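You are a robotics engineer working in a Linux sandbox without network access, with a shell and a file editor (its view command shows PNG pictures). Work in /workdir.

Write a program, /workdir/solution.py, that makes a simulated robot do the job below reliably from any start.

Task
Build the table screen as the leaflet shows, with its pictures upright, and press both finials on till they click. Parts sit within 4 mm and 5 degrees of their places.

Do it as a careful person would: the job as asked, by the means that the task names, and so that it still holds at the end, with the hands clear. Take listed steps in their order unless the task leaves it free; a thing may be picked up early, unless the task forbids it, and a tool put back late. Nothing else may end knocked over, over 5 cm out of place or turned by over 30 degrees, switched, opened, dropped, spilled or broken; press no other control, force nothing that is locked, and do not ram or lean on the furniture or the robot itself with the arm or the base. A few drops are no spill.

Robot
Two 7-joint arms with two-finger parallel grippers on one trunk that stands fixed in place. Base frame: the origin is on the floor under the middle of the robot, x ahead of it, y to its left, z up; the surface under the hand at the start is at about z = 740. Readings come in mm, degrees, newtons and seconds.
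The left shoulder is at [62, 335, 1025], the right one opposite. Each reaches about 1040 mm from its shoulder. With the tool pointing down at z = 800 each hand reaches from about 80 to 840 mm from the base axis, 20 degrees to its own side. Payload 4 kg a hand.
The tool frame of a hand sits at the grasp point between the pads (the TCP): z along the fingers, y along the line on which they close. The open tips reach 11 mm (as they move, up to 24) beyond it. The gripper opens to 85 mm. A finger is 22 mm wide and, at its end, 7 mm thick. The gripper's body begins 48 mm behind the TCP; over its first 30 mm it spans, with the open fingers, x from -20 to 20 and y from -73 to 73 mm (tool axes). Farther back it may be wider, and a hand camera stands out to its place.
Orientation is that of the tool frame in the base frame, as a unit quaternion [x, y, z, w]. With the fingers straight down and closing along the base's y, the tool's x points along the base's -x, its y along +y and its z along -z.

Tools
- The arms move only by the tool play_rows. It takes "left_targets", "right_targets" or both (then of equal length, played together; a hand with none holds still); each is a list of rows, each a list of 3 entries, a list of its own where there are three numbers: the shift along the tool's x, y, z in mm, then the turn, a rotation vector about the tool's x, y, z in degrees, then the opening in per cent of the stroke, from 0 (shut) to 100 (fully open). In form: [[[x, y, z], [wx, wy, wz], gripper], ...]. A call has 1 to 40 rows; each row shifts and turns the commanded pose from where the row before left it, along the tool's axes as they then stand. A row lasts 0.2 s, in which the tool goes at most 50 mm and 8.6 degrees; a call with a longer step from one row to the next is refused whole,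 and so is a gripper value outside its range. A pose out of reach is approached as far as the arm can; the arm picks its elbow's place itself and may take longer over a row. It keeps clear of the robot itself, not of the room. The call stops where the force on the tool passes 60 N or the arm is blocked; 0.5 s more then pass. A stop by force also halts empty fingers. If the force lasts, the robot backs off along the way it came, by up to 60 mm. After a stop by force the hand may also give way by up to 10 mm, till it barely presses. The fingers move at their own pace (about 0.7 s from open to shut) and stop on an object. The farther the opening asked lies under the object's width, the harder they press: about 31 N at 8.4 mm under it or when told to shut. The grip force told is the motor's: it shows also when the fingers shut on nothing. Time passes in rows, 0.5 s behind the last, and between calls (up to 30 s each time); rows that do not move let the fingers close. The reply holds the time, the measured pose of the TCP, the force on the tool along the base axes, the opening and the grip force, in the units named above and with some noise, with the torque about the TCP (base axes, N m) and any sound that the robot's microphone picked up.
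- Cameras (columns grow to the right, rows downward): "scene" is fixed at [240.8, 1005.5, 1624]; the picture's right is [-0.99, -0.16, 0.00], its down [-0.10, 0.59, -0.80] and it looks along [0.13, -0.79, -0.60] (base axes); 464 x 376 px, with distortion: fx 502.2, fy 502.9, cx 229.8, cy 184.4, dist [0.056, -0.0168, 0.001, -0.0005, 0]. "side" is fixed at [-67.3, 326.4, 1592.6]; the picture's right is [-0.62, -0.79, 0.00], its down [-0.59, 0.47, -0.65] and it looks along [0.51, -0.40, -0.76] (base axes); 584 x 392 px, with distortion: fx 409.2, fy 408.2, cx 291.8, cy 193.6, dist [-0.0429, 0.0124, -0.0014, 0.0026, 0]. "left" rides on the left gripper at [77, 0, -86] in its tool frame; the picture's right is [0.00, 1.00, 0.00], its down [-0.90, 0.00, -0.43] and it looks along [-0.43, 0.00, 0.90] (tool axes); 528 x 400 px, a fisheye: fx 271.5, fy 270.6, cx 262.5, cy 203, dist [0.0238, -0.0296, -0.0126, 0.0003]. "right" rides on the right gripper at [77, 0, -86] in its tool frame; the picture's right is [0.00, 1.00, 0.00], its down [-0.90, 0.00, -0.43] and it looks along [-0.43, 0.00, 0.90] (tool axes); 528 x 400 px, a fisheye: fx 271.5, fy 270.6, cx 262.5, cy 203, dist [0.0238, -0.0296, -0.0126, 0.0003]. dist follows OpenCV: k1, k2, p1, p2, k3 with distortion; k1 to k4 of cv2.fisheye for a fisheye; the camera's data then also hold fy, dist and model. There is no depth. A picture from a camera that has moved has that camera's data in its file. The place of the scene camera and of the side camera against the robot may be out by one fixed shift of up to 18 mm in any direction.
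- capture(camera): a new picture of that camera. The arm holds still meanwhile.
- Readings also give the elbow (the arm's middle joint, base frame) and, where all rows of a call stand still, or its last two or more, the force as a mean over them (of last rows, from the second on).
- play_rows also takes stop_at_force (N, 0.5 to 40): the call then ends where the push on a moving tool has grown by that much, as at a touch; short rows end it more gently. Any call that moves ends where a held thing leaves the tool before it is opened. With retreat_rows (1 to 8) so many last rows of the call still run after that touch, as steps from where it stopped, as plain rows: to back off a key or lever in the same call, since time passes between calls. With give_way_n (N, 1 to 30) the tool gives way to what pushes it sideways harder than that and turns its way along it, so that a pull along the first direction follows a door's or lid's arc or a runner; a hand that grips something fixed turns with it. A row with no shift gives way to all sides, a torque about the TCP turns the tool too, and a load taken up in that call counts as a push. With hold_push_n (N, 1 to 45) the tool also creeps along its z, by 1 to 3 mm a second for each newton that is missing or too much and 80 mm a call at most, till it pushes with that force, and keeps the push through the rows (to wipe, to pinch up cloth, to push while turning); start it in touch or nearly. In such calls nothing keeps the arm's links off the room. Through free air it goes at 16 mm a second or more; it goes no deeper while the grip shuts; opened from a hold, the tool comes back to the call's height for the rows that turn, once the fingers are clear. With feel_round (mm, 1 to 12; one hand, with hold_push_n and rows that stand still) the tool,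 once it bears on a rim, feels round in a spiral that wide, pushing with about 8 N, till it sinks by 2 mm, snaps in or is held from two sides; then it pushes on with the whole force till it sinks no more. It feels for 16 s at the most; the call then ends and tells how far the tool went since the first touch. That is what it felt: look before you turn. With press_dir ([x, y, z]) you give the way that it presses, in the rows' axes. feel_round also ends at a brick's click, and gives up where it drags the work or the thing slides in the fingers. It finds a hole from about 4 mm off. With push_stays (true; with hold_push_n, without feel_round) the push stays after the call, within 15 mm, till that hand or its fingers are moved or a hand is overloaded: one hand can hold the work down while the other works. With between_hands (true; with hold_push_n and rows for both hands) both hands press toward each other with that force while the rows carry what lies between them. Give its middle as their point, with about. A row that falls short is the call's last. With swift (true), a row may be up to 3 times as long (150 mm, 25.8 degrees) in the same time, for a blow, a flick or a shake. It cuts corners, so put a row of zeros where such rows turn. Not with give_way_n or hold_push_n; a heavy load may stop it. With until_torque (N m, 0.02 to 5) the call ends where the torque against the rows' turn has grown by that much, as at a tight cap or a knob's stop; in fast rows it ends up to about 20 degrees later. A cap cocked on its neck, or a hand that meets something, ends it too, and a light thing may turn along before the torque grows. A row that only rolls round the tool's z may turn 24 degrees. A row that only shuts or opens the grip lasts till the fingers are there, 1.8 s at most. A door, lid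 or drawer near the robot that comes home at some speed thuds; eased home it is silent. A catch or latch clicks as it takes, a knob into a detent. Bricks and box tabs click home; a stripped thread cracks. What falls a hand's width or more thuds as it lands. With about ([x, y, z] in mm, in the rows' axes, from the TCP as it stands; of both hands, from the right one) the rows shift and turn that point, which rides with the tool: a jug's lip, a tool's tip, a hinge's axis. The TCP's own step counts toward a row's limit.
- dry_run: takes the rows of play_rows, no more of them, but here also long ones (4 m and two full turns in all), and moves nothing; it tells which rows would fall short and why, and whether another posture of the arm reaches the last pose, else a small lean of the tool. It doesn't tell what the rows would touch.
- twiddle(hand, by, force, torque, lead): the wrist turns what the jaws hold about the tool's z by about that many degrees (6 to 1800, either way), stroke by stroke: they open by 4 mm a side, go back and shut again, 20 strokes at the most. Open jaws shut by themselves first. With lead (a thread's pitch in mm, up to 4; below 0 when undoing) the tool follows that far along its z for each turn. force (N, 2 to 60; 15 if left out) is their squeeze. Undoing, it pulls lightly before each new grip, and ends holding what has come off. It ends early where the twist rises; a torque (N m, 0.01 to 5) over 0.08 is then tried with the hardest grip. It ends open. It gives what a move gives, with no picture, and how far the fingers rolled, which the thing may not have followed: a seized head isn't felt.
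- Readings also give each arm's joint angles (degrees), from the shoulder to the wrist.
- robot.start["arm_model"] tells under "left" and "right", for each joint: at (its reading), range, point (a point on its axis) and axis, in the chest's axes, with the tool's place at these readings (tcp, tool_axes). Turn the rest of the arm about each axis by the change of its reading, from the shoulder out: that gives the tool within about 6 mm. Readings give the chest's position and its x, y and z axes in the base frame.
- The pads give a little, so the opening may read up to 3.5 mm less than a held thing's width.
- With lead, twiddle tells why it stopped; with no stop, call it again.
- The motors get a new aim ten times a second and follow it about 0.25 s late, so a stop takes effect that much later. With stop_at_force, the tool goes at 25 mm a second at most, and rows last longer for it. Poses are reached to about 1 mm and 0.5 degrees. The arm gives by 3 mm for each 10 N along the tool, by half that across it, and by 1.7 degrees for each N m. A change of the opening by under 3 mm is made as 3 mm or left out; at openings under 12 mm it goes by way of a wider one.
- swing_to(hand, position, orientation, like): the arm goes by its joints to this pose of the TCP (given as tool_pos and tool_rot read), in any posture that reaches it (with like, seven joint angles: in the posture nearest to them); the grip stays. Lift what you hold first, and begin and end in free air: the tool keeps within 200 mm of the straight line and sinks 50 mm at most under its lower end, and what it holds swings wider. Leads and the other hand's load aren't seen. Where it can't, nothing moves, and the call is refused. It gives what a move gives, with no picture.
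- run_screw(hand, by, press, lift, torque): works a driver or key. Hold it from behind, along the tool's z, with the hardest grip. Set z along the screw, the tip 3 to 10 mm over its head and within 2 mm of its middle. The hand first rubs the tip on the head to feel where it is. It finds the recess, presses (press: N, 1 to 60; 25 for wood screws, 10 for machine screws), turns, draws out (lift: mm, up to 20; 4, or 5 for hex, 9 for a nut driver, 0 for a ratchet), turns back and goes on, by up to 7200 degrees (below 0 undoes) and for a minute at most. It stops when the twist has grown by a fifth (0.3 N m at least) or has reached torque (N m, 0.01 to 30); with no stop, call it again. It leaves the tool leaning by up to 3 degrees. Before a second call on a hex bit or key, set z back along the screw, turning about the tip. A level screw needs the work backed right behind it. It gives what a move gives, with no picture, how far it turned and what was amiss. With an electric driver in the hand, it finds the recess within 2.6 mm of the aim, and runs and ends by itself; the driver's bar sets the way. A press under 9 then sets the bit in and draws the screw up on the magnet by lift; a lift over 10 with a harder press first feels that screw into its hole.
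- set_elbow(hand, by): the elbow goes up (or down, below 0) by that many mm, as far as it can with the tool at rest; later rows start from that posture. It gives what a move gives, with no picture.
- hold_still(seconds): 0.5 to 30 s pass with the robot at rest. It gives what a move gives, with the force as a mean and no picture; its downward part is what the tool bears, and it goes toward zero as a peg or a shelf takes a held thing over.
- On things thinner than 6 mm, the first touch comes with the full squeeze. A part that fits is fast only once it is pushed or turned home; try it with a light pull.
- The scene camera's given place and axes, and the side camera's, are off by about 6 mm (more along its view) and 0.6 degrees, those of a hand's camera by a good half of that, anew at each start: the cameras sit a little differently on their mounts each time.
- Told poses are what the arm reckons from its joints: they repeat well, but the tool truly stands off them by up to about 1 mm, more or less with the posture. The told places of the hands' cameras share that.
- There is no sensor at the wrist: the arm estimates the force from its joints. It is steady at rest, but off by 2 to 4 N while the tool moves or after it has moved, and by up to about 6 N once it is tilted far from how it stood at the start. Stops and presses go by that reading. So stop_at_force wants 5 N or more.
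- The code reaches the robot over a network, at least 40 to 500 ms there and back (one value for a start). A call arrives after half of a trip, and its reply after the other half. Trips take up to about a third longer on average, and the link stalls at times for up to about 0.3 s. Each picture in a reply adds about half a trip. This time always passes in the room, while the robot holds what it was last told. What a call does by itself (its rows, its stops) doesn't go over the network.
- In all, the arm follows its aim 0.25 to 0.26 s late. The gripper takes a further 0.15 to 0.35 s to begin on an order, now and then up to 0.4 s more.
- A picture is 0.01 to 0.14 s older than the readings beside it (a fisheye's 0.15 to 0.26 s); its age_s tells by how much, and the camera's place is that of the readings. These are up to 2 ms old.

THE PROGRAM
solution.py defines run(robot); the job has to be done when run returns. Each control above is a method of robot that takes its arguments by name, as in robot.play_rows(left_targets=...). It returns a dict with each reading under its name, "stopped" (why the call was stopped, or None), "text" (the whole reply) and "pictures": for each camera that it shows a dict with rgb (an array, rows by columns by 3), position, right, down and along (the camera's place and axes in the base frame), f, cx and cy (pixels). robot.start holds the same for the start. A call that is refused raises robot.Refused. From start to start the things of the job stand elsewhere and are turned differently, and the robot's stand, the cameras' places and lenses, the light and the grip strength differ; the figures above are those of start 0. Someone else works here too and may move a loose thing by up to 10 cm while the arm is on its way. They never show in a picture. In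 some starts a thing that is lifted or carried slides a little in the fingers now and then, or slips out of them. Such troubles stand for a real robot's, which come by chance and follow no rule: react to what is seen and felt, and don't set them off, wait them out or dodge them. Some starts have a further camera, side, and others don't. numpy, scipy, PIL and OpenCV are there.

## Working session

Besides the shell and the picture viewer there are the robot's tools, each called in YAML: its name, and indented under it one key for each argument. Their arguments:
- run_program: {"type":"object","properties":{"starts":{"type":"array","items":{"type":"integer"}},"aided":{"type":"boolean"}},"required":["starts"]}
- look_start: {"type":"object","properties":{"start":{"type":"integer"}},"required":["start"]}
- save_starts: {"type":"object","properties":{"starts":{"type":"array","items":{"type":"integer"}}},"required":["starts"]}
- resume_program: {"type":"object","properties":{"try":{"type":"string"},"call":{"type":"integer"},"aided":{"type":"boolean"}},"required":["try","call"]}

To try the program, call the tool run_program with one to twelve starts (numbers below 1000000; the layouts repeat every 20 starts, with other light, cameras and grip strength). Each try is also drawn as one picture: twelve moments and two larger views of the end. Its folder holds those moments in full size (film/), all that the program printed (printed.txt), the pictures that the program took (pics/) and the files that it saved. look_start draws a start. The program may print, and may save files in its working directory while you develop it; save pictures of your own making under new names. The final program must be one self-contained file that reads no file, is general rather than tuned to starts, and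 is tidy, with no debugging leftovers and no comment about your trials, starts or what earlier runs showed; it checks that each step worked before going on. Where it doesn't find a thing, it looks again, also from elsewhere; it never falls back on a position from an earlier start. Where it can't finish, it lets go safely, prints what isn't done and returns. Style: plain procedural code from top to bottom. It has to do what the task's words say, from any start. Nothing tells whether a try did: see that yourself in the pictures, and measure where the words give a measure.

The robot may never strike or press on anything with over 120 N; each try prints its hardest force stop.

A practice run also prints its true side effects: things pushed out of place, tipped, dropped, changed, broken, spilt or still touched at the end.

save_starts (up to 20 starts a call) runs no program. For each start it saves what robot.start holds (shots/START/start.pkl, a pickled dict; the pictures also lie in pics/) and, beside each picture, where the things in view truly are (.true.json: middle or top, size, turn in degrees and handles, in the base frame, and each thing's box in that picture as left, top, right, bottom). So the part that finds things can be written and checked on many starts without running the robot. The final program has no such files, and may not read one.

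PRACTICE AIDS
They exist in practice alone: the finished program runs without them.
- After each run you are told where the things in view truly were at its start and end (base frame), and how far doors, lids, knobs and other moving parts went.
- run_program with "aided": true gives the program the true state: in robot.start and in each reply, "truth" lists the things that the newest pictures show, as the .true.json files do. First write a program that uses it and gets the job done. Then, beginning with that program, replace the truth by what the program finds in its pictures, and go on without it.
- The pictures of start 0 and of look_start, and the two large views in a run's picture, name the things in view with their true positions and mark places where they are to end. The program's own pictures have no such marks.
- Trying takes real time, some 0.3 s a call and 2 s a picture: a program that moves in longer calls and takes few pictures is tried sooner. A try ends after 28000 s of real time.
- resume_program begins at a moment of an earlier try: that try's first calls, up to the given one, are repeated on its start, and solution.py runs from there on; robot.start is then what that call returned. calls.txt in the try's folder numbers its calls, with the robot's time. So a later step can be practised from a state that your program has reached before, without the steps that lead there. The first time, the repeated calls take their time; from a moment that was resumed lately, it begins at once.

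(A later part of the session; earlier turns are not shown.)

View /workdir/v/a.png

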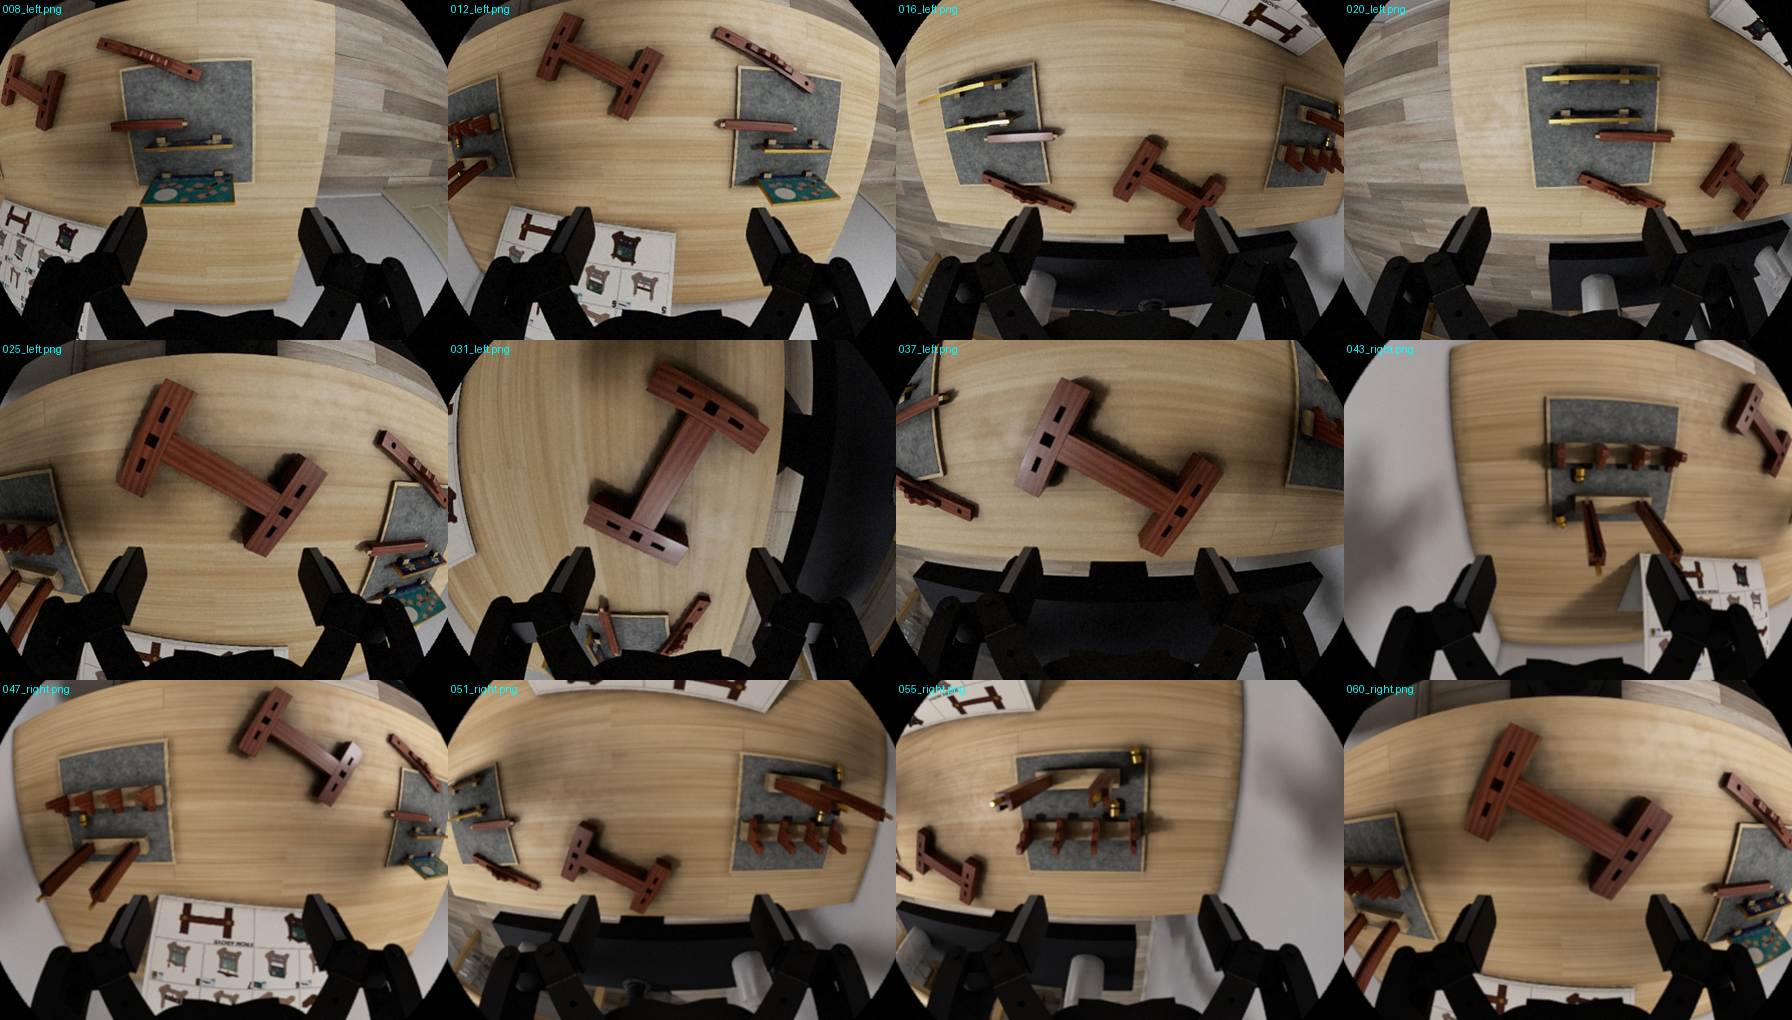

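run_program:
  starts: [1,2,4,5,6,7,8,9,10,11,12,13]
  aided: true

```text
start 1: the program ran to its end; ended at 125 s after 60 calls; force stops 0; side effects: none; picture: runs/009_start1/film.png
truly, at the start (base frame, mm): screen base middle [329.0, 21.0, 756.0], turned -33.0 degrees; carved brace middle [406.0, -197.0, 789.0], turned -94.0 degrees; carved brace middle [402.0, -259.0, 789.0], turned -94.0 degrees; carved brace middle [398.0, -320.0, 789.0], turned -94.0 degrees; carved brace middle [393.0, -382.0, 789.0], turned -94.0 degrees; grooved post middle [492.0, -246.0, 851.0], turned 176.0 degrees; grooved post middle [485.0, -346.0, 851.0], turned 176.0 degrees; narrow panel middle [457.0, 366.0, 769.0], turned -96.0 degrees; middle rail middle [397.0, 373.0, 756.0], turned -96.0 degrees; plum blossom panel middle [526.0, 359.0, 801.0], turned -96.0 degrees; top rail middle [320.0, 291.0, 767.0], turned -85.0 degrees; brass finial middle [350.0, -190.0, 758.0], turned -109.0 degrees; brass finial middle [569.0, -290.0, 749.0], turned -156.0 degrees; post board middle [418.0, -291.0, 755.0], turned -94.0 degrees; screen leaflet middle [775.0, 25.0, 873.0], turned -95.0 degrees
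truly, at the end (base frame, mm): screen base middle [329.0, 21.0, 756.0], turned -33.0 degrees; carved brace middle [406.0, -197.0, 789.0], turned -94.0 degrees; carved brace middle [402.0, -259.0, 789.0], turned -94.0 degrees; carved brace middle [398.0, -320.0, 789.0], turned -94.0 degrees; carved brace middle [393.0, -382.0, 789.0], turned -94.0 degrees; grooved post middle [492.0, -246.0, 851.0], turned 176.0 degrees; grooved post middle [485.0, -346.0, 851.0], turned 176.0 degrees; narrow panel middle [457.0, 366.0, 769.0], turned -96.0 degrees; middle rail middle [397.0, 373.0, 756.0], turned -96.0 degrees; plum blossom panel middle [526.0, 359.0, 801.0], turned -96.0 degrees; top rail middle [320.0, 291.0, 767.0], turned -85.0 degrees; brass finial middle [350.0, -190.0, 758.0], turned -109.0 degrees; brass finial middle [569.0, -290.0, 749.0], turned -156.0 degrees; panel board middle [432.0, 369.0, 751.0], turned -96.0 degrees; post board middle [418.0, -291.0, 755.0], turned -94.0 degrees
real 99 cpu 1

start 2: the program ran to its end; ended at 124 s after 60 calls; force stops 0; side effects: none; picture: runs/009_start2/film.png
truly, at the start (base frame, mm): screen base middle [336.0, 67.0, 756.0], turned -164.0 degrees; carved brace middle [428.0, -233.0, 789.0], turned -100.0 degrees; carved brace middle [418.0, -294.0, 789.0], turned -100.0 degrees; carved brace middle [407.0, -355.0, 789.0], turned -100.0 degrees; carved brace middle [396.0, -416.0, 789.0], turned -100.0 degrees; grooved post middle [508.0, -290.0, 851.0], turned 170.0 degrees; grooved post middle [491.0, -389.0, 851.0], turned 170.0 degrees; narrow panel middle [457.0, 332.0, 769.0], turned -89.0 degrees; middle rail middle [397.0, 369.0, 756.0], turned 70.0 degrees; plum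 blossom panel middle [527.0, 333.0, 801.0], turned -89.0 degrees; top rail middle [332.0, 330.0, 767.0], turned -89.0 degrees; brass finial middle [482.0, -441.0, 758.0], turned 104.0 degrees; brass finial middle [481.0, -244.0, 758.0], turned 160.0 degrees; post board middle [431.0, -327.0, 755.0], turned -100.0 degrees; panel board middle [432.0, 332.0, 751.0], turned -89.0 degrees; screen leaflet middle [750.0, -67.0, 873.0], turned -110.0 degrees
truly, at the end (base frame, mm): screen base middle [336.0, 67.0, 756.0], turned -164.0 degrees; carved brace middle [428.0, -233.0, 789.0], turned -100.0 degrees; carved brace middle [418.0, -294.0, 789.0], turned -100.0 degrees; carved brace middle [407.0, -355.0, 789.0], turned -100.0 degrees; carved brace middle [396.0, -416.0, 789.0], turned -100.0 degrees; grooved post middle [508.0, -290.0, 851.0], turned 170.0 degrees; grooved post middle [491.0, -389.0, 851.0], turned 170.0 degrees; narrow panel middle [457.0, 332.0, 769.0], turned -89.0 degrees; middle rail middle [397.0, 369.0, 756.0], turned 70.0 degrees; plum blossom panel middle [527.0, 333.0, 801.0], turned -89.0 degrees; top rail middle [332.0, 330.0, 767.0], turned -89.0 degrees; brass finial middle [482.0, -441.0, 758.0], turned 104.0 degrees; brass finial middle [481.0, -244.0, 758.0], turned 160.0 degrees; post board middle [431.0, -327.0, 755.0], turned -100.0 degrees; panel board middle [432.0, 332.0, 751.0], turned -89.0 degrees
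real 105 cpu 1

start 4: the program ran to its end; ended at 129 s after 60 calls; force stops 0; side effects: none; picture: runs/009_start4/film.png
truly, at the start (base frame, mm): screen base middle [479.0, 102.0, 756.0], turned -102.0 degrees; carved brace middle [468.0, -188.0, 789.0], turned -88.0 degrees; carved brace middle [470.0, -250.0, 789.0], turned -88.0 degrees; carved brace middle [473.0, -312.0, 789.0], turned -88.0 degrees; carved brace middle [475.0, -374.0, 789.0], turned -88.0 degrees; grooved post middle [558.0, -228.0, 851.0], turned -178.0 degrees; grooved post middle [562.0, -328.0, 851.0], turned -178.0 degrees; narrow panel middle [506.0, 415.0, 769.0], turned -88.0 degrees; middle rail middle [456.0, 330.0, 756.0], turned -84.0 degrees; plum blossom panel middle [575.0, 417.0, 801.0], turned -88.0 degrees; top rail middle [381.0, 411.0, 767.0], turned -88.0 degrees; brass finial middle [619.0, -214.0, 751.0], turned -37.0 degrees; brass finial middle [385.0, -249.0, 758.0], turned -8.0 degrees; post board middle [490.0, -280.0, 755.0], turned -88.0 degrees; panel board middle [481.0, 414.0, 751.0], turned -88.0 degrees; screen leaflet middle [796.0, 44.0, 873.0], turned -103.0 degrees
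truly, at the end (base frame, mm): screen base middle [479.0, 102.0, 756.0], turned -102.0 degrees; carved brace middle [468.0, -188.0, 789.0], turned -88.0 degrees; carved brace middle [470.0, -250.0, 789.0], turned -88.0 degrees; carved brace middle [473.0, -312.0, 789.0], turned -88.0 degrees; carved brace middle [475.0, -374.0, 789.0], turned -88.0 degrees; grooved post middle [558.0, -228.0, 851.0], turned -178.0 degrees; grooved post middle [562.0, -328.0, 851.0], turned -178.0 degrees; narrow panel middle [506.0, 415.0, 769.0], turned -88.0 degrees; middle rail middle [456.0, 330.0, 756.0], turned -84.0 degrees; plum blossom panel middle [575.0, 417.0, 801.0], turned -88.0 degrees; top rail middle [381.0, 411.0, 767.0], turned -88.0 degrees; brass finial middle [619.0, -214.0, 751.0], turned -37.0 degrees; brass finial middle [385.0, -249.0, 758.0], turned -8.0 degrees; panel board middle [481.0, 414.0, 751.0], turned -88.0 degrees; post board middle [490.0, -280.0, 755.0], turned -88.0 degrees
real 106 cpu 1

start 5: the program ran to its end; ended at 130 s after 60 calls; force stops 0; side effects: none; picture: runs/009_start5/film.png
truly, at the start (base frame, mm): screen base middle [498.0, 9.0, 756.0], turned 15.0 degrees; carved brace middle [485.0, -240.0, 789.0], turned -97.0 degrees; carved brace middle [478.0, -302.0, 789.0], turned -97.0 degrees; carved brace middle [470.0, -363.0, 789.0], turned -97.0 degrees; carved brace middle [462.0, -425.0, 789.0], turned -97.0 degrees; grooved post middle [568.0, -294.0, 851.0], turned 173.0 degrees; grooved post middle [556.0, -393.0, 851.0], turned 173.0 degrees; narrow panel middle [509.0, 379.0, 769.0], turned -86.0 degrees; middle rail middle [450.0, 422.0, 756.0], turned 71.0 degrees; plum blossom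 panel middle [579.0, 384.0, 801.0], turned -86.0 degrees; top rail middle [385.0, 242.0, 765.0], turned 12.0 degrees; brass finial middle [648.0, -315.0, 749.0], turned -168.0 degrees; brass finial middle [515.0, -379.0, 758.0], turned 146.0 degrees; post board middle [492.0, -335.0, 755.0], turned -97.0 degrees
truly, at the end (base frame, mm): screen base middle [498.0, 9.0, 756.0], turned 15.0 degrees; carved brace middle [485.0, -240.0, 789.0], turned -97.0 degrees; carved brace middle [478.0, -302.0, 789.0], turned -97.0 degrees; carved brace middle [470.0, -363.0, 789.0], turned -97.0 degrees; carved brace middle [462.0, -425.0, 789.0], turned -97.0 degrees; grooved post middle [568.0, -294.0, 851.0], turned 173.0 degrees; grooved post middle [556.0, -393.0, 851.0], turned 173.0 degrees; narrow panel middle [509.0, 379.0, 769.0], turned -86.0 degrees; middle rail middle [450.0, 422.0, 756.0], turned 71.0 degrees; plum blossom panel middle [579.0, 384.0, 801.0], turned -86.0 degrees; top rail middle [385.0, 242.0, 765.0], turned 12.0 degrees; brass finial middle [648.0, -315.0, 749.0], turned -168.0 degrees; brass finial middle [515.0, -379.0, 758.0], turned 146.0 degrees; panel board middle [484.0, 377.0, 751.0], turned -86.0 degrees; post board middle [492.0, -335.0, 755.0], turned -97.0 degrees
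real 111 cpu 1

start 6: the program ran to its end; ended at 132 s after 60 calls; force stops 0; side effects: none; picture: runs/009_start6/film.png
truly, at the start (base frame, mm): screen base middle [404.0, 25.0, 756.0], turned 56.0 degrees; carved brace middle [427.0, -177.0, 789.0], turned -90.0 degrees; carved brace middle [427.0, -239.0, 789.0], turned -90.0 degrees; carved brace middle [427.0, -301.0, 789.0], turned -90.0 degrees; carved brace middle [427.0, -363.0, 789.0], turned -90.0 degrees; grooved post middle [515.0, -220.0, 851.0], turned -180.0 degrees; grooved post middle [515.0, -320.0, 851.0], turned -180.0 degrees; narrow panel middle [454.0, 327.0, 769.0], turned -83.0 degrees; middle rail middle [391.0, 336.0, 756.0], turned -98.0 degrees; plum blossom panel middle [524.0, 335.0, 801.0], turned -83.0 degrees; top rail middle [310.0, 422.0, 767.0], turned -112.0 degrees; brass finial middle [311.0, -292.0, 749.0], turned 76.0 degrees; brass finial middle [389.0, -326.0, 758.0], turned 121.0 degrees; post board middle [445.0, -270.0, 755.0], turned -90.0 degrees; panel board middle [430.0, 324.0, 751.0], turned -83.0 degrees; screen leaflet middle [766.0, 27.0, 873.0], turned -104.0 degrees
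truly, at the end (base frame, mm): screen base middle [404.0, 25.0, 756.0], turned 56.0 degrees; carved brace middle [427.0, -177.0, 789.0], turned -90.0 degrees; carved brace middle [427.0, -239.0, 789.0], turned -90.0 degrees; carved brace middle [427.0, -301.0, 789.0], turned -90.0 degrees; carved brace middle [427.0, -363.0, 789.0], turned -90.0 degrees; grooved post middle [515.0, -220.0, 851.0], turned -180.0 degrees; grooved post middle [515.0, -320.0, 851.0], turned -180.0 degrees; narrow panel middle [454.0, 327.0, 769.0], turned -83.0 degrees; middle rail middle [391.0, 336.0, 756.0], turned -98.0 degrees; plum blossom panel middle [524.0, 335.0, 801.0], turned -83.0 degrees; top rail middle [310.0, 422.0, 767.0], turned -112.0 degrees; brass finial middle [311.0, -292.0, 749.0], turned 76.0 degrees; brass finial middle [389.0, -326.0, 758.0], turned 121.0 degrees; panel board middle [430.0, 324.0, 751.0], turned -83.0 degrees; post board middle [445.0, -270.0, 755.0], turned -90.0 degrees
real 114 cpu 1

start 7: the program ran to its end; ended at 135 s after 60 calls; force stops 0; side effects: none; picture: runs/009_start7/film.png
truly, at the start (base frame, mm): screen base middle [438.0, -20.0, 756.0], turned -63.0 degrees; carved brace middle [477.0, -227.0, 789.0], turned -90.0 degrees; carved brace middle [477.0, -289.0, 789.0], turned -90.0 degrees; carved brace middle [477.0, -351.0, 789.0], turned -90.0 degrees; carved brace middle [477.0, -413.0, 789.0], turned -90.0 degrees; grooved post middle [565.0, -270.0, 851.0], turned -180.0 degrees; grooved post middle [565.0, -370.0, 851.0], turned -180.0 degrees; narrow panel middle [515.0, 345.0, 769.0], turned -100.0 degrees; middle rail middle [456.0, 356.0, 756.0], turned -100.0 degrees; plum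 blossom panel middle [584.0, 333.0, 801.0], turned -100.0 degrees; top rail middle [411.0, 319.0, 767.0], turned -104.0 degrees; brass finial middle [376.0, -362.0, 758.0], turned -86.0 degrees; brass finial middle [559.0, -211.0, 758.0], turned -28.0 degrees; post board middle [495.0, -320.0, 755.0], turned -90.0 degrees; panel board middle [491.0, 350.0, 751.0], turned -100.0 degrees; screen leaflet middle [794.0, -97.0, 873.0], turned -72.0 degrees
truly, at the end (base frame, mm): screen base middle [438.0, -20.0, 756.0], turned -63.0 degrees; carved brace middle [477.0, -227.0, 789.0], turned -90.0 degrees; carved brace middle [477.0, -289.0, 789.0], turned -90.0 degrees; carved brace middle [477.0, -351.0, 789.0], turned -90.0 degrees; carved brace middle [477.0, -413.0, 789.0], turned -90.0 degrees; grooved post middle [565.0, -270.0, 851.0], turned -180.0 degrees; grooved post middle [565.0, -370.0, 851.0], turned -180.0 degrees; narrow panel middle [515.0, 345.0, 769.0], turned -100.0 degrees; middle rail middle [456.0, 356.0, 756.0], turned -100.0 degrees; plum blossom panel middle [584.0, 333.0, 801.0], turned -100.0 degrees; top rail middle [411.0, 319.0, 767.0], turned -104.0 degrees; brass finial middle [376.0, -362.0, 758.0], turned -86.0 degrees; brass finial middle [559.0, -211.0, 758.0], turned -28.0 degrees; panel board middle [491.0, 350.0, 751.0], turned -100.0 degrees; post board middle [495.0, -320.0, 755.0], turned -90.0 degrees
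real 102 cpu 1

start 8: the program crashed; ended at 8 s after 4 calls; force stops 0; side effects: none; picture: runs/009_start8/film.png
truly, at the start (base frame, mm): screen base middle [389.0, 111.0, 756.0], turned 16.0 degrees; carved brace middle [478.0, -99.0, 789.0], turned -106.0 degrees; carved brace middle [460.0, -159.0, 789.0], turned -106.0 degrees; carved brace middle [443.0, -218.0, 789.0], turned -106.0 degrees; carved brace middle [426.0, -278.0, 789.0], turned -106.0 degrees; grooved post middle [551.0, -165.0, 851.0], turned 164.0 degrees; grooved post middle [523.0, -261.0, 851.0], turned 164.0 degrees; narrow panel middle [520.0, 414.0, 769.0], turned -109.0 degrees; middle rail middle [460.0, 326.0, 756.0], turned 71.0 degrees; plum blossom panel middle [586.0, 391.0, 801.0], turned -109.0 degrees; top rail middle [423.0, 523.0, 767.0], turned -98.0 degrees; brass finial middle [371.0, -149.0, 758.0], turned 161.0 degrees; brass finial middle [397.0, -69.0, 758.0], turned -31.0 degrees; post board middle [470.0, -194.0, 755.0], turned -106.0 degrees; panel board middle [497.0, 422.0, 751.0], turned -109.0 degrees; screen leaflet middle [806.0, 157.0, 873.0], turned -85.0 degrees
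truly, at the end (base frame, mm): screen base middle [389.0, 111.0, 756.0], turned 16.0 degrees; carved brace middle [478.0, -99.0, 789.0], turned -106.0 degrees; carved brace middle [460.0, -159.0, 789.0], turned -106.0 degrees; carved brace middle [443.0, -218.0, 789.0], turned -106.0 degrees; carved brace middle [426.0, -278.0, 789.0], turned -106.0 degrees; grooved post middle [551.0, -165.0, 851.0], turned 164.0 degrees; grooved post middle [523.0, -261.0, 851.0], turned 164.0 degrees; narrow panel middle [520.0, 414.0, 769.0], turned -109.0 degrees; middle rail middle [460.0, 326.0, 756.0], turned 71.0 degrees; plum blossom panel middle [586.0, 391.0, 801.0], turned -109.0 degrees; top rail middle [423.0, 523.0, 767.0], turned -98.0 degrees; brass finial middle [371.0, -149.0, 758.0], turned 161.0 degrees; brass finial middle [397.0, -69.0, 758.0], turned -31.0 degrees; panel board middle [497.0, 422.0, 751.0], turned -109.0 degrees; post board middle [470.0, -194.0, 755.0], turned -106.0 degrees
real 7 cpu 0
Traceback (most recent call last):
  File "solution.py", line 655, in run
    try: _run(r)
         ~~~~^^^
  File "solution.py", line 627, in run
    travel(robot, hand, tool_at(470, 430 * s, 1060, 0))
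    ~~~~~~^^^^^^^^^^^^^^^^^^^^^^^^^^^^^^^^^^^^^^^^^^^^^
  File "solution.py", line 591, in travel
    swing(robot, hand, top_goal, second)
    ~~~~~^^^^^^^^^^^^^^^^^^^^^^^^^^^^^^^
  File "solution.py", line 563, in swing
    raise Trouble(f"the {hand} arm's swing ended early: {reply['stopped']}")
<run_path>.Trouble: the right arm's swing ended early: stopped (right hand): the arm was blocked (upper arm on something outside); the commanded pose is now the measured one

start 9: the program ran to its end; ended at 151 s after 60 calls; force stops 0; side effects: none; picture: runs/009_start9/film.png
truly, at the start (base frame, mm): screen base middle [503.0, 25.0, 756.0], turned -83.0 degrees; carved brace middle [449.0, -180.0, 789.0], turned -99.0 degrees; carved brace middle [439.0, -241.0, 789.0], turned -99.0 degrees; carved brace middle [428.0, -302.0, 789.0], turned -99.0 degrees; carved brace middle [418.0, -363.0, 789.0], turned -99.0 degrees; grooved post middle [529.0, -237.0, 851.0], turned 171.0 degrees; grooved post middle [513.0, -335.0, 851.0], turned 171.0 degrees; narrow panel middle [507.0, 388.0, 769.0], turned -106.0 degrees; middle rail middle [449.0, 405.0, 756.0], turned -106.0 degrees; plum blossom panel middle [574.0, 369.0, 801.0], turned -106.0 degrees; top rail middle [387.0, 424.0, 767.0], turned -106.0 degrees; brass finial middle [603.0, -344.0, 749.0], turned 153.0 degrees; brass finial middle [368.0, -427.0, 749.0], turned 79.0 degrees; post board middle [452.0, -274.0, 755.0], turned -99.0 degrees; screen leaflet middle [771.0, 96.0, 873.0], turned -86.0 degrees; panel board middle [483.0, 395.0, 751.0], turned -106.0 degrees
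truly, at the end (base frame, mm): screen base middle [503.0, 25.0, 756.0], turned -83.0 degrees; carved brace middle [449.0, -180.0, 789.0], turned -99.0 degrees; carved brace middle [439.0, -241.0, 789.0], turned -99.0 degrees; carved brace middle [428.0, -302.0, 789.0], turned -99.0 degrees; carved brace middle [418.0, -363.0, 789.0], turned -99.0 degrees; grooved post middle [529.0, -237.0, 851.0], turned 171.0 degrees; grooved post middle [513.0, -335.0, 851.0], turned 171.0 degrees; narrow panel middle [507.0, 388.0, 769.0], turned -106.0 degrees; middle rail middle [449.0, 405.0, 756.0], turned -106.0 degrees; plum blossom panel middle [574.0, 369.0, 801.0], turned -106.0 degrees; top rail middle [387.0, 424.0, 767.0], turned -106.0 degrees; brass finial middle [603.0, -344.0, 749.0], turned 153.0 degrees; brass finial middle [368.0, -427.0, 749.0], turned 79.0 degrees; panel board middle [483.0, 395.0, 751.0], turned -106.0 degrees; post board middle [452.0, -274.0, 755.0], turned -99.0 degrees
real 123 cpu 1

start 10: the program ran to its end; ended at 141 s after 60 calls; force stops 0; side effects: none; picture: runs/009_start10/film.png
truly, at the start (base frame, mm): screen base middle [443.0, -91.0, 756.0], turned -101.0 degrees; carved brace middle [399.0, -255.0, 789.0], turned -85.0 degrees; carved brace middle [404.0, -317.0, 789.0], turned -85.0 degrees; carved brace middle [409.0, -379.0, 789.0], turned -85.0 degrees; carved brace middle [414.0, -440.0, 789.0], turned -85.0 degrees; grooved post middle [491.0, -291.0, 851.0], turned -175.0 degrees; grooved post middle [499.0, -390.0, 851.0], turned -175.0 degrees; narrow panel middle [454.0, 305.0, 769.0], turned -69.0 degrees; middle rail middle [370.0, 361.0, 756.0], turned 138.0 degrees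; plum blossom panel middle [520.0, 330.0, 801.0], turned -69.0 degrees; top rail middle [337.0, 261.0, 767.0], turned -69.0 degrees; brass finial middle [454.0, -408.0, 758.0], turned -15.0 degrees; brass finial middle [504.0, -445.0, 758.0], turned -148.0 degrees; screen leaflet middle [723.0, -55.0, 873.0], turned -84.0 degrees; post board middle [425.0, -346.0, 755.0], turned -85.0 degrees; panel board middle [431.0, 296.0, 751.0], turned -69.0 degrees
truly, at the end (base frame, mm): screen base middle [443.0, -91.0, 756.0], turned -101.0 degrees; carved brace middle [399.0, -255.0, 789.0], turned -85.0 degrees; carved brace middle [404.0, -317.0, 789.0], turned -85.0 degrees; carved brace middle [409.0, -379.0, 789.0], turned -85.0 degrees; carved brace middle [414.0, -440.0, 789.0], turned -85.0 degrees; grooved post middle [491.0, -291.0, 851.0], turned -175.0 degrees; grooved post middle [499.0, -390.0, 851.0], turned -175.0 degrees; narrow panel middle [454.0, 305.0, 769.0], turned -69.0 degrees; middle rail middle [370.0, 361.0, 756.0], turned 138.0 degrees; plum blossom panel middle [520.0, 330.0, 801.0], turned -69.0 degrees; top rail middle [337.0, 261.0, 767.0], turned -69.0 degrees; brass finial middle [454.0, -408.0, 758.0], turned -15.0 degrees; brass finial middle [504.0, -445.0, 758.0], turned -148.0 degrees; post board middle [425.0, -346.0, 755.0], turned -85.0 degrees; panel board middle [431.0, 296.0, 751.0], turned -69.0 degrees
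real 100 cpu 1

start 11: the program ran to its end; ended at 131 s after 60 calls; force stops 0; side effects: none; picture: runs/009_start11/film.png
truly, at the start (base frame, mm): screen base middle [464.0, 44.0, 756.0], turned 15.0 degrees; carved brace middle [458.0, -187.0, 789.0], turned -84.0 degrees; carved brace middle [464.0, -249.0, 789.0], turned -84.0 degrees; carved brace middle [471.0, -310.0, 789.0], turned -84.0 degrees; carved brace middle [477.0, -372.0, 789.0], turned -84.0 degrees; grooved post middle [550.0, -220.0, 851.0], turned -174.0 degrees; grooved post middle [560.0, -320.0, 851.0], turned -174.0 degrees; narrow panel middle [515.0, 333.0, 769.0], turned -101.0 degrees; middle rail middle [456.0, 345.0, 756.0], turned -101.0 degrees; plum blossom panel middle [584.0, 320.0, 801.0], turned -101.0 degrees; top rail middle [389.0, 390.0, 767.0], turned -101.0 degrees; brass finial middle [495.0, -94.0, 749.0], turned -67.0 degrees; brass finial middle [601.0, -336.0, 758.0], turned 81.0 degrees; post board middle [486.0, -277.0, 755.0], turned -84.0 degrees; panel board middle [491.0, 338.0, 751.0], turned -101.0 degrees
truly, at the end (base frame, mm): screen base middle [464.0, 44.0, 756.0], turned 15.0 degrees; carved brace middle [458.0, -187.0, 789.0], turned -84.0 degrees; carved brace middle [464.0, -249.0, 789.0], turned -84.0 degrees; carved brace middle [471.0, -310.0, 789.0], turned -84.0 degrees; carved brace middle [477.0, -372.0, 789.0], turned -84.0 degrees; grooved post middle [550.0, -220.0, 851.0], turned -174.0 degrees; grooved post middle [560.0, -320.0, 851.0], turned -174.0 degrees; narrow panel middle [515.0, 333.0, 769.0], turned -101.0 degrees; middle rail middle [456.0, 345.0, 756.0], turned -101.0 degrees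; plum blossom panel middle [584.0, 320.0, 801.0], turned -101.0 degrees; top rail middle [389.0, 390.0, 767.0], turned -101.0 degrees; brass finial middle [495.0, -94.0, 749.0], turned -67.0 degrees; brass finial middle [601.0, -336.0, 758.0], turned 81.0 degrees; panel board middle [491.0, 338.0, 751.0], turned -101.0 degrees; post board middle [486.0, -277.0, 755.0], turned -84.0 degrees
real 104 cpu 1

start 12: the program ran to its end; ended at 132 s after 60 calls; force stops 0; side effects: none; picture: runs/009_start12/film.png
truly, at the start (base frame, mm): screen base middle [454.0, 5.0, 756.0], turned -30.0 degrees; carved brace middle [527.0, -227.0, 789.0], turned -90.0 degrees; carved brace middle [527.0, -289.0, 789.0], turned -90.0 degrees; carved brace middle [527.0, -351.0, 789.0], turned -90.0 degrees; carved brace middle [527.0, -413.0, 789.0], turned -90.0 degrees; grooved post middle [615.0, -270.0, 851.0], turned -180.0 degrees; grooved post middle [615.0, -370.0, 851.0], turned -180.0 degrees; narrow panel middle [571.0, 288.0, 769.0], turned -91.0 degrees; middle rail middle [511.0, 289.0, 756.0], turned -91.0 degrees; plum blossom panel middle [641.0, 287.0, 801.0], turned -91.0 degrees; top rail middle [382.0, 231.0, 751.0], turned 97.0 degrees; brass finial middle [444.0, -208.0, 758.0], turned 165.0 degrees; brass finial middle [411.0, -426.0, 749.0], turned 118.0 degrees; post board middle [545.0, -320.0, 755.0], turned -90.0 degrees; screen leaflet middle [809.0, -40.0, 873.0], turned -97.0 degrees; panel board middle [546.0, 288.0, 751.0], turned -91.0 degrees
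truly, at the end (base frame, mm): screen base middle [454.0, 5.0, 756.0], turned -30.0 degrees; carved brace middle [527.0, -227.0, 789.0], turned -90.0 degrees; carved brace middle [527.0, -289.0, 789.0], turned -90.0 degrees; carved brace middle [527.0, -351.0, 789.0], turned -90.0 degrees; carved brace middle [527.0, -413.0, 789.0], turned -90.0 degrees; grooved post middle [615.0, -270.0, 851.0], turned -180.0 degrees; grooved post middle [615.0, -370.0, 851.0], turned -180.0 degrees; narrow panel middle [571.0, 288.0, 769.0], turned -91.0 degrees; middle rail middle [511.0, 289.0, 756.0], turned -91.0 degrees; plum blossom panel middle [641.0, 287.0, 801.0], turned -91.0 degrees; top rail middle [382.0, 231.0, 751.0], turned 97.0 degrees; brass finial middle [444.0, -208.0, 758.0], turned 165.0 degrees; brass finial middle [411.0, -426.0, 749.0], turned 118.0 degrees; post board middle [545.0, -320.0, 755.0], turned -90.0 degrees; panel board middle [546.0, 288.0, 751.0], turned -91.0 degrees
real 93 cpu 1

start 13: the program ran to its end; ended at 129 s after 60 calls; force stops 0; side effects: none; picture: runs/009_start13/film.png
truly, at the start (base frame, mm): screen base middle [442.0, 96.0, 756.0], turned -39.0 degrees; carved brace middle [433.0, -177.0, 789.0], turned -94.0 degrees; carved brace middle [429.0, -239.0, 789.0], turned -94.0 degrees; carved brace middle [424.0, -301.0, 789.0], turned -94.0 degrees; carved brace middle [420.0, -363.0, 789.0], turned -94.0 degrees; grooved post middle [518.0, -226.0, 851.0], turned 176.0 degrees; grooved post middle [511.0, -326.0, 851.0], turned 176.0 degrees; narrow panel middle [467.0, 394.0, 769.0], turned -109.0 degrees; middle rail middle [511.0, 484.0, 756.0], turned 163.0 degrees; plum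 blossom panel middle [533.0, 371.0, 801.0], turned -109.0 degrees; top rail middle [314.0, 456.0, 764.0], turned -123.0 degrees; brass finial middle [317.0, -175.0, 749.0], turned -116.0 degrees; brass finial middle [521.0, -185.0, 758.0], turned 109.0 degrees; post board middle [445.0, -271.0, 755.0], turned -94.0 degrees; screen leaflet middle [778.0, 90.0, 873.0], turned -83.0 degrees; panel board middle [444.0, 402.0, 751.0], turned -109.0 degrees
truly, at the end (base frame, mm): screen base middle [442.0, 96.0, 756.0], turned -39.0 degrees; carved brace middle [433.0, -177.0, 789.0], turned -94.0 degrees; carved brace middle [429.0, -239.0, 789.0], turned -94.0 degrees; carved brace middle [424.0, -301.0, 789.0], turned -94.0 degrees; carved brace middle [420.0, -363.0, 789.0], turned -94.0 degrees; grooved post middle [518.0, -226.0, 851.0], turned 176.0 degrees; grooved post middle [511.0, -326.0, 851.0], turned 176.0 degrees; narrow panel middle [467.0, 394.0, 769.0], turned -109.0 degrees; middle rail middle [511.0, 484.0, 756.0], turned 163.0 degrees; plum blossom panel middle [533.0, 371.0, 801.0], turned -109.0 degrees; top rail middle [314.0, 456.0, 764.0], turned -123.0 degrees; brass finial middle [317.0, -175.0, 749.0], turned -116.0 degrees; brass finial middle [521.0, -185.0, 758.0], turned 109.0 degrees; panel board middle [444.0, 402.0, 751.0], turned -109.0 degrees; post board middle [445.0, -271.0, 755.0], turned -94.0 degrees
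real 105 cpu 1
```

run_program:
  starts: [14,15,16,17,18,19]
  aided: true

```text
start 14: the program ran to its end; ended at 148 s after 60 calls; force stops 0; side effects: none; picture: runs/010_start14/film.png
truly, at the start (base frame, mm): screen base middle [525.0, 57.0, 756.0], turned 49.0 degrees; carved brace middle [527.0, -177.0, 789.0], turned -90.0 degrees; carved brace middle [527.0, -239.0, 789.0], turned -90.0 degrees; carved brace middle [527.0, -301.0, 789.0], turned -90.0 degrees; carved brace middle [527.0, -363.0, 789.0], turned -90.0 degrees; grooved post middle [615.0, -220.0, 851.0], turned -180.0 degrees; grooved post middle [615.0, -320.0, 851.0], turned -180.0 degrees; narrow panel middle [565.0, 354.0, 769.0], turned -88.0 degrees; middle rail middle [481.0, 425.0, 756.0], turned 137.0 degrees; plum blossom panel middle [635.0, 356.0, 801.0], turned -88.0 degrees; top rail middle [544.0, 226.0, 765.0], turned -168.0 degrees; brass finial middle [594.0, -405.0, 749.0], turned -122.0 degrees; brass finial middle [452.0, -376.0, 758.0], turned -80.0 degrees; post board middle [545.0, -270.0, 755.0], turned -90.0 degrees; panel board middle [540.0, 354.0, 751.0], turned -88.0 degrees
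truly, at the end (base frame, mm): screen base middle [525.0, 57.0, 756.0], turned 49.0 degrees; carved brace middle [527.0, -177.0, 789.0], turned -90.0 degrees; carved brace middle [527.0, -239.0, 789.0], turned -90.0 degrees; carved brace middle [527.0, -301.0, 789.0], turned -90.0 degrees; carved brace middle [527.0, -363.0, 789.0], turned -90.0 degrees; grooved post middle [615.0, -220.0, 851.0], turned -180.0 degrees; grooved post middle [615.0, -320.0, 851.0], turned -180.0 degrees; narrow panel middle [565.0, 354.0, 769.0], turned -88.0 degrees; middle rail middle [481.0, 425.0, 756.0], turned 137.0 degrees; plum blossom panel middle [635.0, 356.0, 801.0], turned -88.0 degrees; top rail middle [544.0, 226.0, 765.0], turned -168.0 degrees; brass finial middle [594.0, -405.0, 749.0], turned -122.0 degrees; brass finial middle [452.0, -376.0, 758.0], turned -80.0 degrees; panel board middle [540.0, 354.0, 751.0], turned -88.0 degrees; post board middle [545.0, -270.0, 755.0], turned -90.0 degrees
real 101 cpu 1

start 15: the program ran to its end; ended at 126 s after 60 calls; force stops 0; side effects: none; picture: runs/010_start15/film.png
truly, at the start (base frame, mm): screen base middle [453.0, 18.0, 756.0], turned -49.0 degrees; carved brace middle [413.0, -195.0, 789.0], turned -95.0 degrees; carved brace middle [407.0, -257.0, 789.0], turned -95.0 degrees; carved brace middle [402.0, -318.0, 789.0], turned -95.0 degrees; carved brace middle [396.0, -380.0, 789.0], turned -95.0 degrees; grooved post middle [497.0, -245.0, 851.0], turned 175.0 degrees; grooved post middle [488.0, -345.0, 851.0], turned 175.0 degrees; narrow panel middle [469.0, 418.0, 769.0], turned -112.0 degrees; middle rail middle [423.0, 371.0, 756.0], turned -111.0 degrees;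 plum blossom panel middle [534.0, 392.0, 801.0], turned -112.0 degrees; top rail middle [313.0, 417.0, 767.0], turned -117.0 degrees; brass finial middle [459.0, -224.0, 758.0], turned 67.0 degrees; brass finial middle [336.0, -119.0, 749.0], turned -127.0 degrees; post board middle [423.0, -289.0, 755.0], turned -95.0 degrees; screen leaflet middle [743.0, 60.0, 873.0], turned -83.0 degrees; panel board middle [446.0, 428.0, 751.0], turned -112.0 degrees
truly, at the end (base frame, mm): screen base middle [453.0, 18.0, 756.0], turned -49.0 degrees; carved brace middle [413.0, -195.0, 789.0], turned -95.0 degrees; carved brace middle [407.0, -257.0, 789.0], turned -95.0 degrees; carved brace middle [402.0, -318.0, 789.0], turned -95.0 degrees; carved brace middle [396.0, -380.0, 789.0], turned -95.0 degrees; grooved post middle [497.0, -245.0, 851.0], turned 175.0 degrees; grooved post middle [488.0, -345.0, 851.0], turned 175.0 degrees; narrow panel middle [469.0, 418.0, 769.0], turned -112.0 degrees; middle rail middle [423.0, 371.0, 756.0], turned -111.0 degrees; plum blossom panel middle [534.0, 392.0, 801.0], turned -112.0 degrees; top rail middle [313.0, 417.0, 767.0], turned -117.0 degrees; brass finial middle [459.0, -224.0, 758.0], turned 67.0 degrees; brass finial middle [336.0, -119.0, 749.0], turned -127.0 degrees; panel board middle [446.0, 428.0, 751.0], turned -112.0 degrees; post board middle [423.0, -289.0, 755.0], turned -95.0 degrees
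real 92 cpu 1

start 16: the program ran to its end; ended at 158 s after 60 calls; force stops 0; side effects: none; picture: runs/010_start16/film.png
truly, at the start (base frame, mm): screen base middle [528.0, -31.0, 756.0], turned -76.0 degrees; carved brace middle [571.0, -227.0, 789.0], turned -92.0 degrees; carved brace middle [568.0, -289.0, 789.0], turned -92.0 degrees; carved brace middle [566.0, -351.0, 789.0], turned -92.0 degrees; carved brace middle [563.0, -413.0, 789.0], turned -92.0 degrees; grooved post middle [658.0, -274.0, 851.0], turned 178.0 degrees; grooved post middle [654.0, -374.0, 851.0], turned 178.0 degrees; narrow panel middle [614.0, 368.0, 769.0], turned -81.0 degrees; middle rail middle [555.0, 358.0, 756.0], turned -81.0 degrees; plum blossom panel middle [683.0, 379.0, 801.0], turned -81.0 degrees; top rail middle [464.0, 420.0, 767.0], turned -72.0 degrees; brass finial middle [694.0, -327.0, 758.0], turned -45.0 degrees; brass finial middle [481.0, -421.0, 758.0], turned -38.0 degrees; post board middle [586.0, -321.0, 755.0], turned -92.0 degrees; panel board middle [590.0, 364.0, 751.0], turned -81.0 degrees
truly, at the end (base frame, mm): screen base middle [528.0, -31.0, 756.0], turned -76.0 degrees; carved brace middle [571.0, -227.0, 789.0], turned -92.0 degrees; carved brace middle [568.0, -289.0, 789.0], turned -92.0 degrees; carved brace middle [566.0, -351.0, 789.0], turned -92.0 degrees; carved brace middle [563.0, -413.0, 789.0], turned -92.0 degrees; grooved post middle [658.0, -274.0, 851.0], turned 178.0 degrees; grooved post middle [654.0, -374.0, 851.0], turned 178.0 degrees; narrow panel middle [614.0, 368.0, 769.0], turned -81.0 degrees; middle rail middle [555.0, 358.0, 756.0], turned -81.0 degrees; plum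 blossom panel middle [683.0, 379.0, 801.0], turned -81.0 degrees; top rail middle [464.0, 420.0, 767.0], turned -72.0 degrees; brass finial middle [694.0, -327.0, 758.0], turned -45.0 degrees; brass finial middle [481.0, -421.0, 758.0], turned -38.0 degrees; panel board middle [590.0, 364.0, 751.0], turned -81.0 degrees; post board middle [586.0, -321.0, 755.0], turned -92.0 degrees
real 107 cpu 1

start 17: the program crashed; ended at 9 s after 4 calls; force stops 0; side effects: none; picture: runs/010_start17/film.png
truly, at the start (base frame, mm): screen base middle [383.0, 30.0, 756.0], turned 174.0 degrees; carved brace middle [435.0, -138.0, 789.0], turned -84.0 degrees; carved brace middle [441.0, -200.0, 789.0], turned -84.0 degrees; carved brace middle [447.0, -262.0, 789.0], turned -84.0 degrees; carved brace middle [453.0, -324.0, 789.0], turned -84.0 degrees; grooved post middle [528.0, -173.0, 851.0], turned -174.0 degrees; grooved post middle [537.0, -272.0, 851.0], turned -174.0 degrees; narrow panel middle [519.0, 418.0, 769.0], turned -91.0 degrees; middle rail middle [433.0, 360.0, 756.0], turned 93.0 degrees; plum blossom panel middle [589.0, 418.0, 801.0], turned -91.0 degrees; top rail middle [332.0, 299.0, 749.0], turned -94.0 degrees; brass finial middle [367.0, -146.0, 758.0], turned -59.0 degrees; brass finial middle [365.0, -350.0, 758.0], turned -144.0 degrees; post board middle [463.0, -229.0, 755.0], turned -84.0 degrees; screen leaflet middle [770.0, 118.0, 873.0], turned -92.0 degrees; panel board middle [494.0, 419.0, 751.0], turned -91.0 degrees
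truly, at the end (base frame, mm): screen base middle [383.0, 30.0, 756.0], turned 174.0 degrees; carved brace middle [435.0, -138.0, 789.0], turned -84.0 degrees; carved brace middle [441.0, -200.0, 789.0], turned -84.0 degrees; carved brace middle [447.0, -262.0, 789.0], turned -84.0 degrees; carved brace middle [453.0, -324.0, 789.0], turned -84.0 degrees; grooved post middle [528.0, -173.0, 851.0], turned -174.0 degrees; grooved post middle [537.0, -272.0, 851.0], turned -174.0 degrees; narrow panel middle [519.0, 418.0, 769.0], turned -91.0 degrees; middle rail middle [433.0, 360.0, 756.0], turned 93.0 degrees; plum blossom panel middle [589.0, 418.0, 801.0], turned -91.0 degrees; top rail middle [332.0, 299.0, 749.0], turned -94.0 degrees; brass finial middle [367.0, -146.0, 758.0], turned -59.0 degrees; brass finial middle [365.0, -350.0, 758.0], turned -144.0 degrees; panel board middle [494.0, 419.0, 751.0], turned -91.0 degrees; post board middle [463.0, -229.0, 755.0], turned -84.0 degrees
real 6 cpu 0
Traceback (most recent call last):
  File "solution.py", line 655, in run
    try: _run(r)
         ~~~~^^^
  File "solution.py", line 627, in run
    travel(robot, hand, tool_at(470, 430 * s, 1060, 0))
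    ~~~~~~^^^^^^^^^^^^^^^^^^^^^^^^^^^^^^^^^^^^^^^^^^^^^
  File "solution.py", line 591, in travel
    swing(robot, hand, top_goal, second)
    ~~~~~^^^^^^^^^^^^^^^^^^^^^^^^^^^^^^^
  File "solution.py", line 563, in swing
    raise Trouble(f"the {hand} arm's swing ended early: {reply['stopped']}")
<run_path>.Trouble: the right arm's swing ended early: stopped (right hand): the arm was blocked (upper arm on something outside); the commanded pose is now the measured one

start 18: the program ran to its end; ended at 151 s after 60 calls; force stops 0; side effects: none; picture: runs/010_start18/film.png
truly, at the start (base frame, mm): screen base middle [442.0, 5.0, 756.0], turned 9.0 degrees; carved brace middle [530.0, -188.0, 789.0], turned -95.0 degrees; carved brace middle [524.0, -250.0, 789.0], turned -95.0 degrees; carved brace middle [519.0, -312.0, 789.0], turned -95.0 degrees; carved brace middle [513.0, -373.0, 789.0], turned -95.0 degrees; grooved post middle [614.0, -239.0, 851.0], turned 175.0 degrees; grooved post middle [605.0, -339.0, 851.0], turned 175.0 degrees; narrow panel middle [551.0, 325.0, 769.0], turned -107.0 degrees; middle rail middle [493.0, 342.0, 756.0], turned -107.0 degrees; plum blossom panel middle [617.0, 304.0, 801.0], turned -107.0 degrees; top rail middle [424.0, 394.0, 767.0], turned 44.0 degrees; brass finial middle [675.0, -130.0, 749.0], turned -122.0 degrees; brass finial middle [648.0, -283.0, 758.0], turned 102.0 degrees; post board middle [540.0, -282.0, 755.0], turned -95.0 degrees; screen leaflet middle [868.0, 28.0, 873.0], turned -98.0 degrees; panel board middle [527.0, 332.0, 751.0], turned -107.0 degrees
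truly, at the end (base frame, mm): screen base middle [442.0, 5.0, 756.0], turned 9.0 degrees; carved brace middle [530.0, -188.0, 789.0], turned -95.0 degrees; carved brace middle [524.0, -250.0, 789.0], turned -95.0 degrees; carved brace middle [519.0, -312.0, 789.0], turned -95.0 degrees; carved brace middle [513.0, -373.0, 789.0], turned -95.0 degrees; grooved post middle [614.0, -239.0, 851.0], turned 175.0 degrees; grooved post middle [605.0, -339.0, 851.0], turned 175.0 degrees; narrow panel middle [551.0, 325.0, 769.0], turned -107.0 degrees; middle rail middle [493.0, 342.0, 756.0], turned -107.0 degrees; plum blossom panel middle [617.0, 304.0, 801.0], turned -107.0 degrees; top rail middle [424.0, 394.0, 767.0], turned 44.0 degrees; brass finial middle [675.0, -130.0, 749.0], turned -122.0 degrees; brass finial middle [648.0, -283.0, 758.0], turned 102.0 degrees; panel board middle [527.0, 332.0, 751.0], turned -107.0 degrees; post board middle [540.0, -282.0, 755.0], turned -95.0 degrees
real 106 cpu 1

start 19: the program ran to its end; ended at 135 s after 60 calls; force stops 0; side effects: none; picture: runs/010_start19/film.png
truly, at the start (base frame, mm): screen base middle [387.0, -110.0, 756.0], turned 121.0 degrees; carved brace middle [450.0, -301.0, 789.0], turned -88.0 degrees; carved brace middle [452.0, -363.0, 789.0], turned -88.0 degrees; carved brace middle [454.0, -425.0, 789.0], turned -88.0 degrees; carved brace middle [456.0, -487.0, 789.0], turned -88.0 degrees; grooved post middle [540.0, -341.0, 851.0], turned -178.0 degrees; grooved post middle [543.0, -441.0, 851.0], turned -178.0 degrees; narrow panel middle [521.0, 275.0, 769.0], turned -87.0 degrees; middle rail middle [507.0, 150.0, 755.0], turned 167.0 degrees;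 plum blossom panel middle [591.0, 278.0, 801.0], turned -87.0 degrees; top rail middle [396.0, 268.0, 767.0], turned -87.0 degrees; brass finial middle [568.0, -281.0, 758.0], turned 102.0 degrees; brass finial middle [348.0, -235.0, 749.0], turned -53.0 degrees; post board middle [472.0, -393.0, 755.0], turned -88.0 degrees; panel board middle [496.0, 273.0, 751.0], turned -87.0 degrees
truly, at the end (base frame, mm): screen base middle [387.0, -110.0, 756.0], turned 121.0 degrees; carved brace middle [450.0, -301.0, 789.0], turned -88.0 degrees; carved brace middle [452.0, -363.0, 789.0], turned -88.0 degrees; carved brace middle [454.0, -425.0, 789.0], turned -88.0 degrees; carved brace middle [456.0, -487.0, 789.0], turned -88.0 degrees; grooved post middle [540.0, -341.0, 851.0], turned -178.0 degrees; grooved post middle [543.0, -441.0, 851.0], turned -178.0 degrees; narrow panel middle [521.0, 275.0, 769.0], turned -87.0 degrees; middle rail middle [507.0, 150.0, 755.0], turned 167.0 degrees; plum blossom panel middle [591.0, 278.0, 801.0], turned -87.0 degrees; top rail middle [396.0, 268.0, 767.0], turned -87.0 degrees; brass finial middle [568.0, -281.0, 758.0], turned 102.0 degrees; brass finial middle [348.0, -235.0, 749.0], turned -53.0 degrees; post board middle [472.0, -393.0, 755.0], turned -88.0 degrees; panel board middle [496.0, 273.0, 751.0], turned -87.0 degrees
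real 101 cpu 1
```

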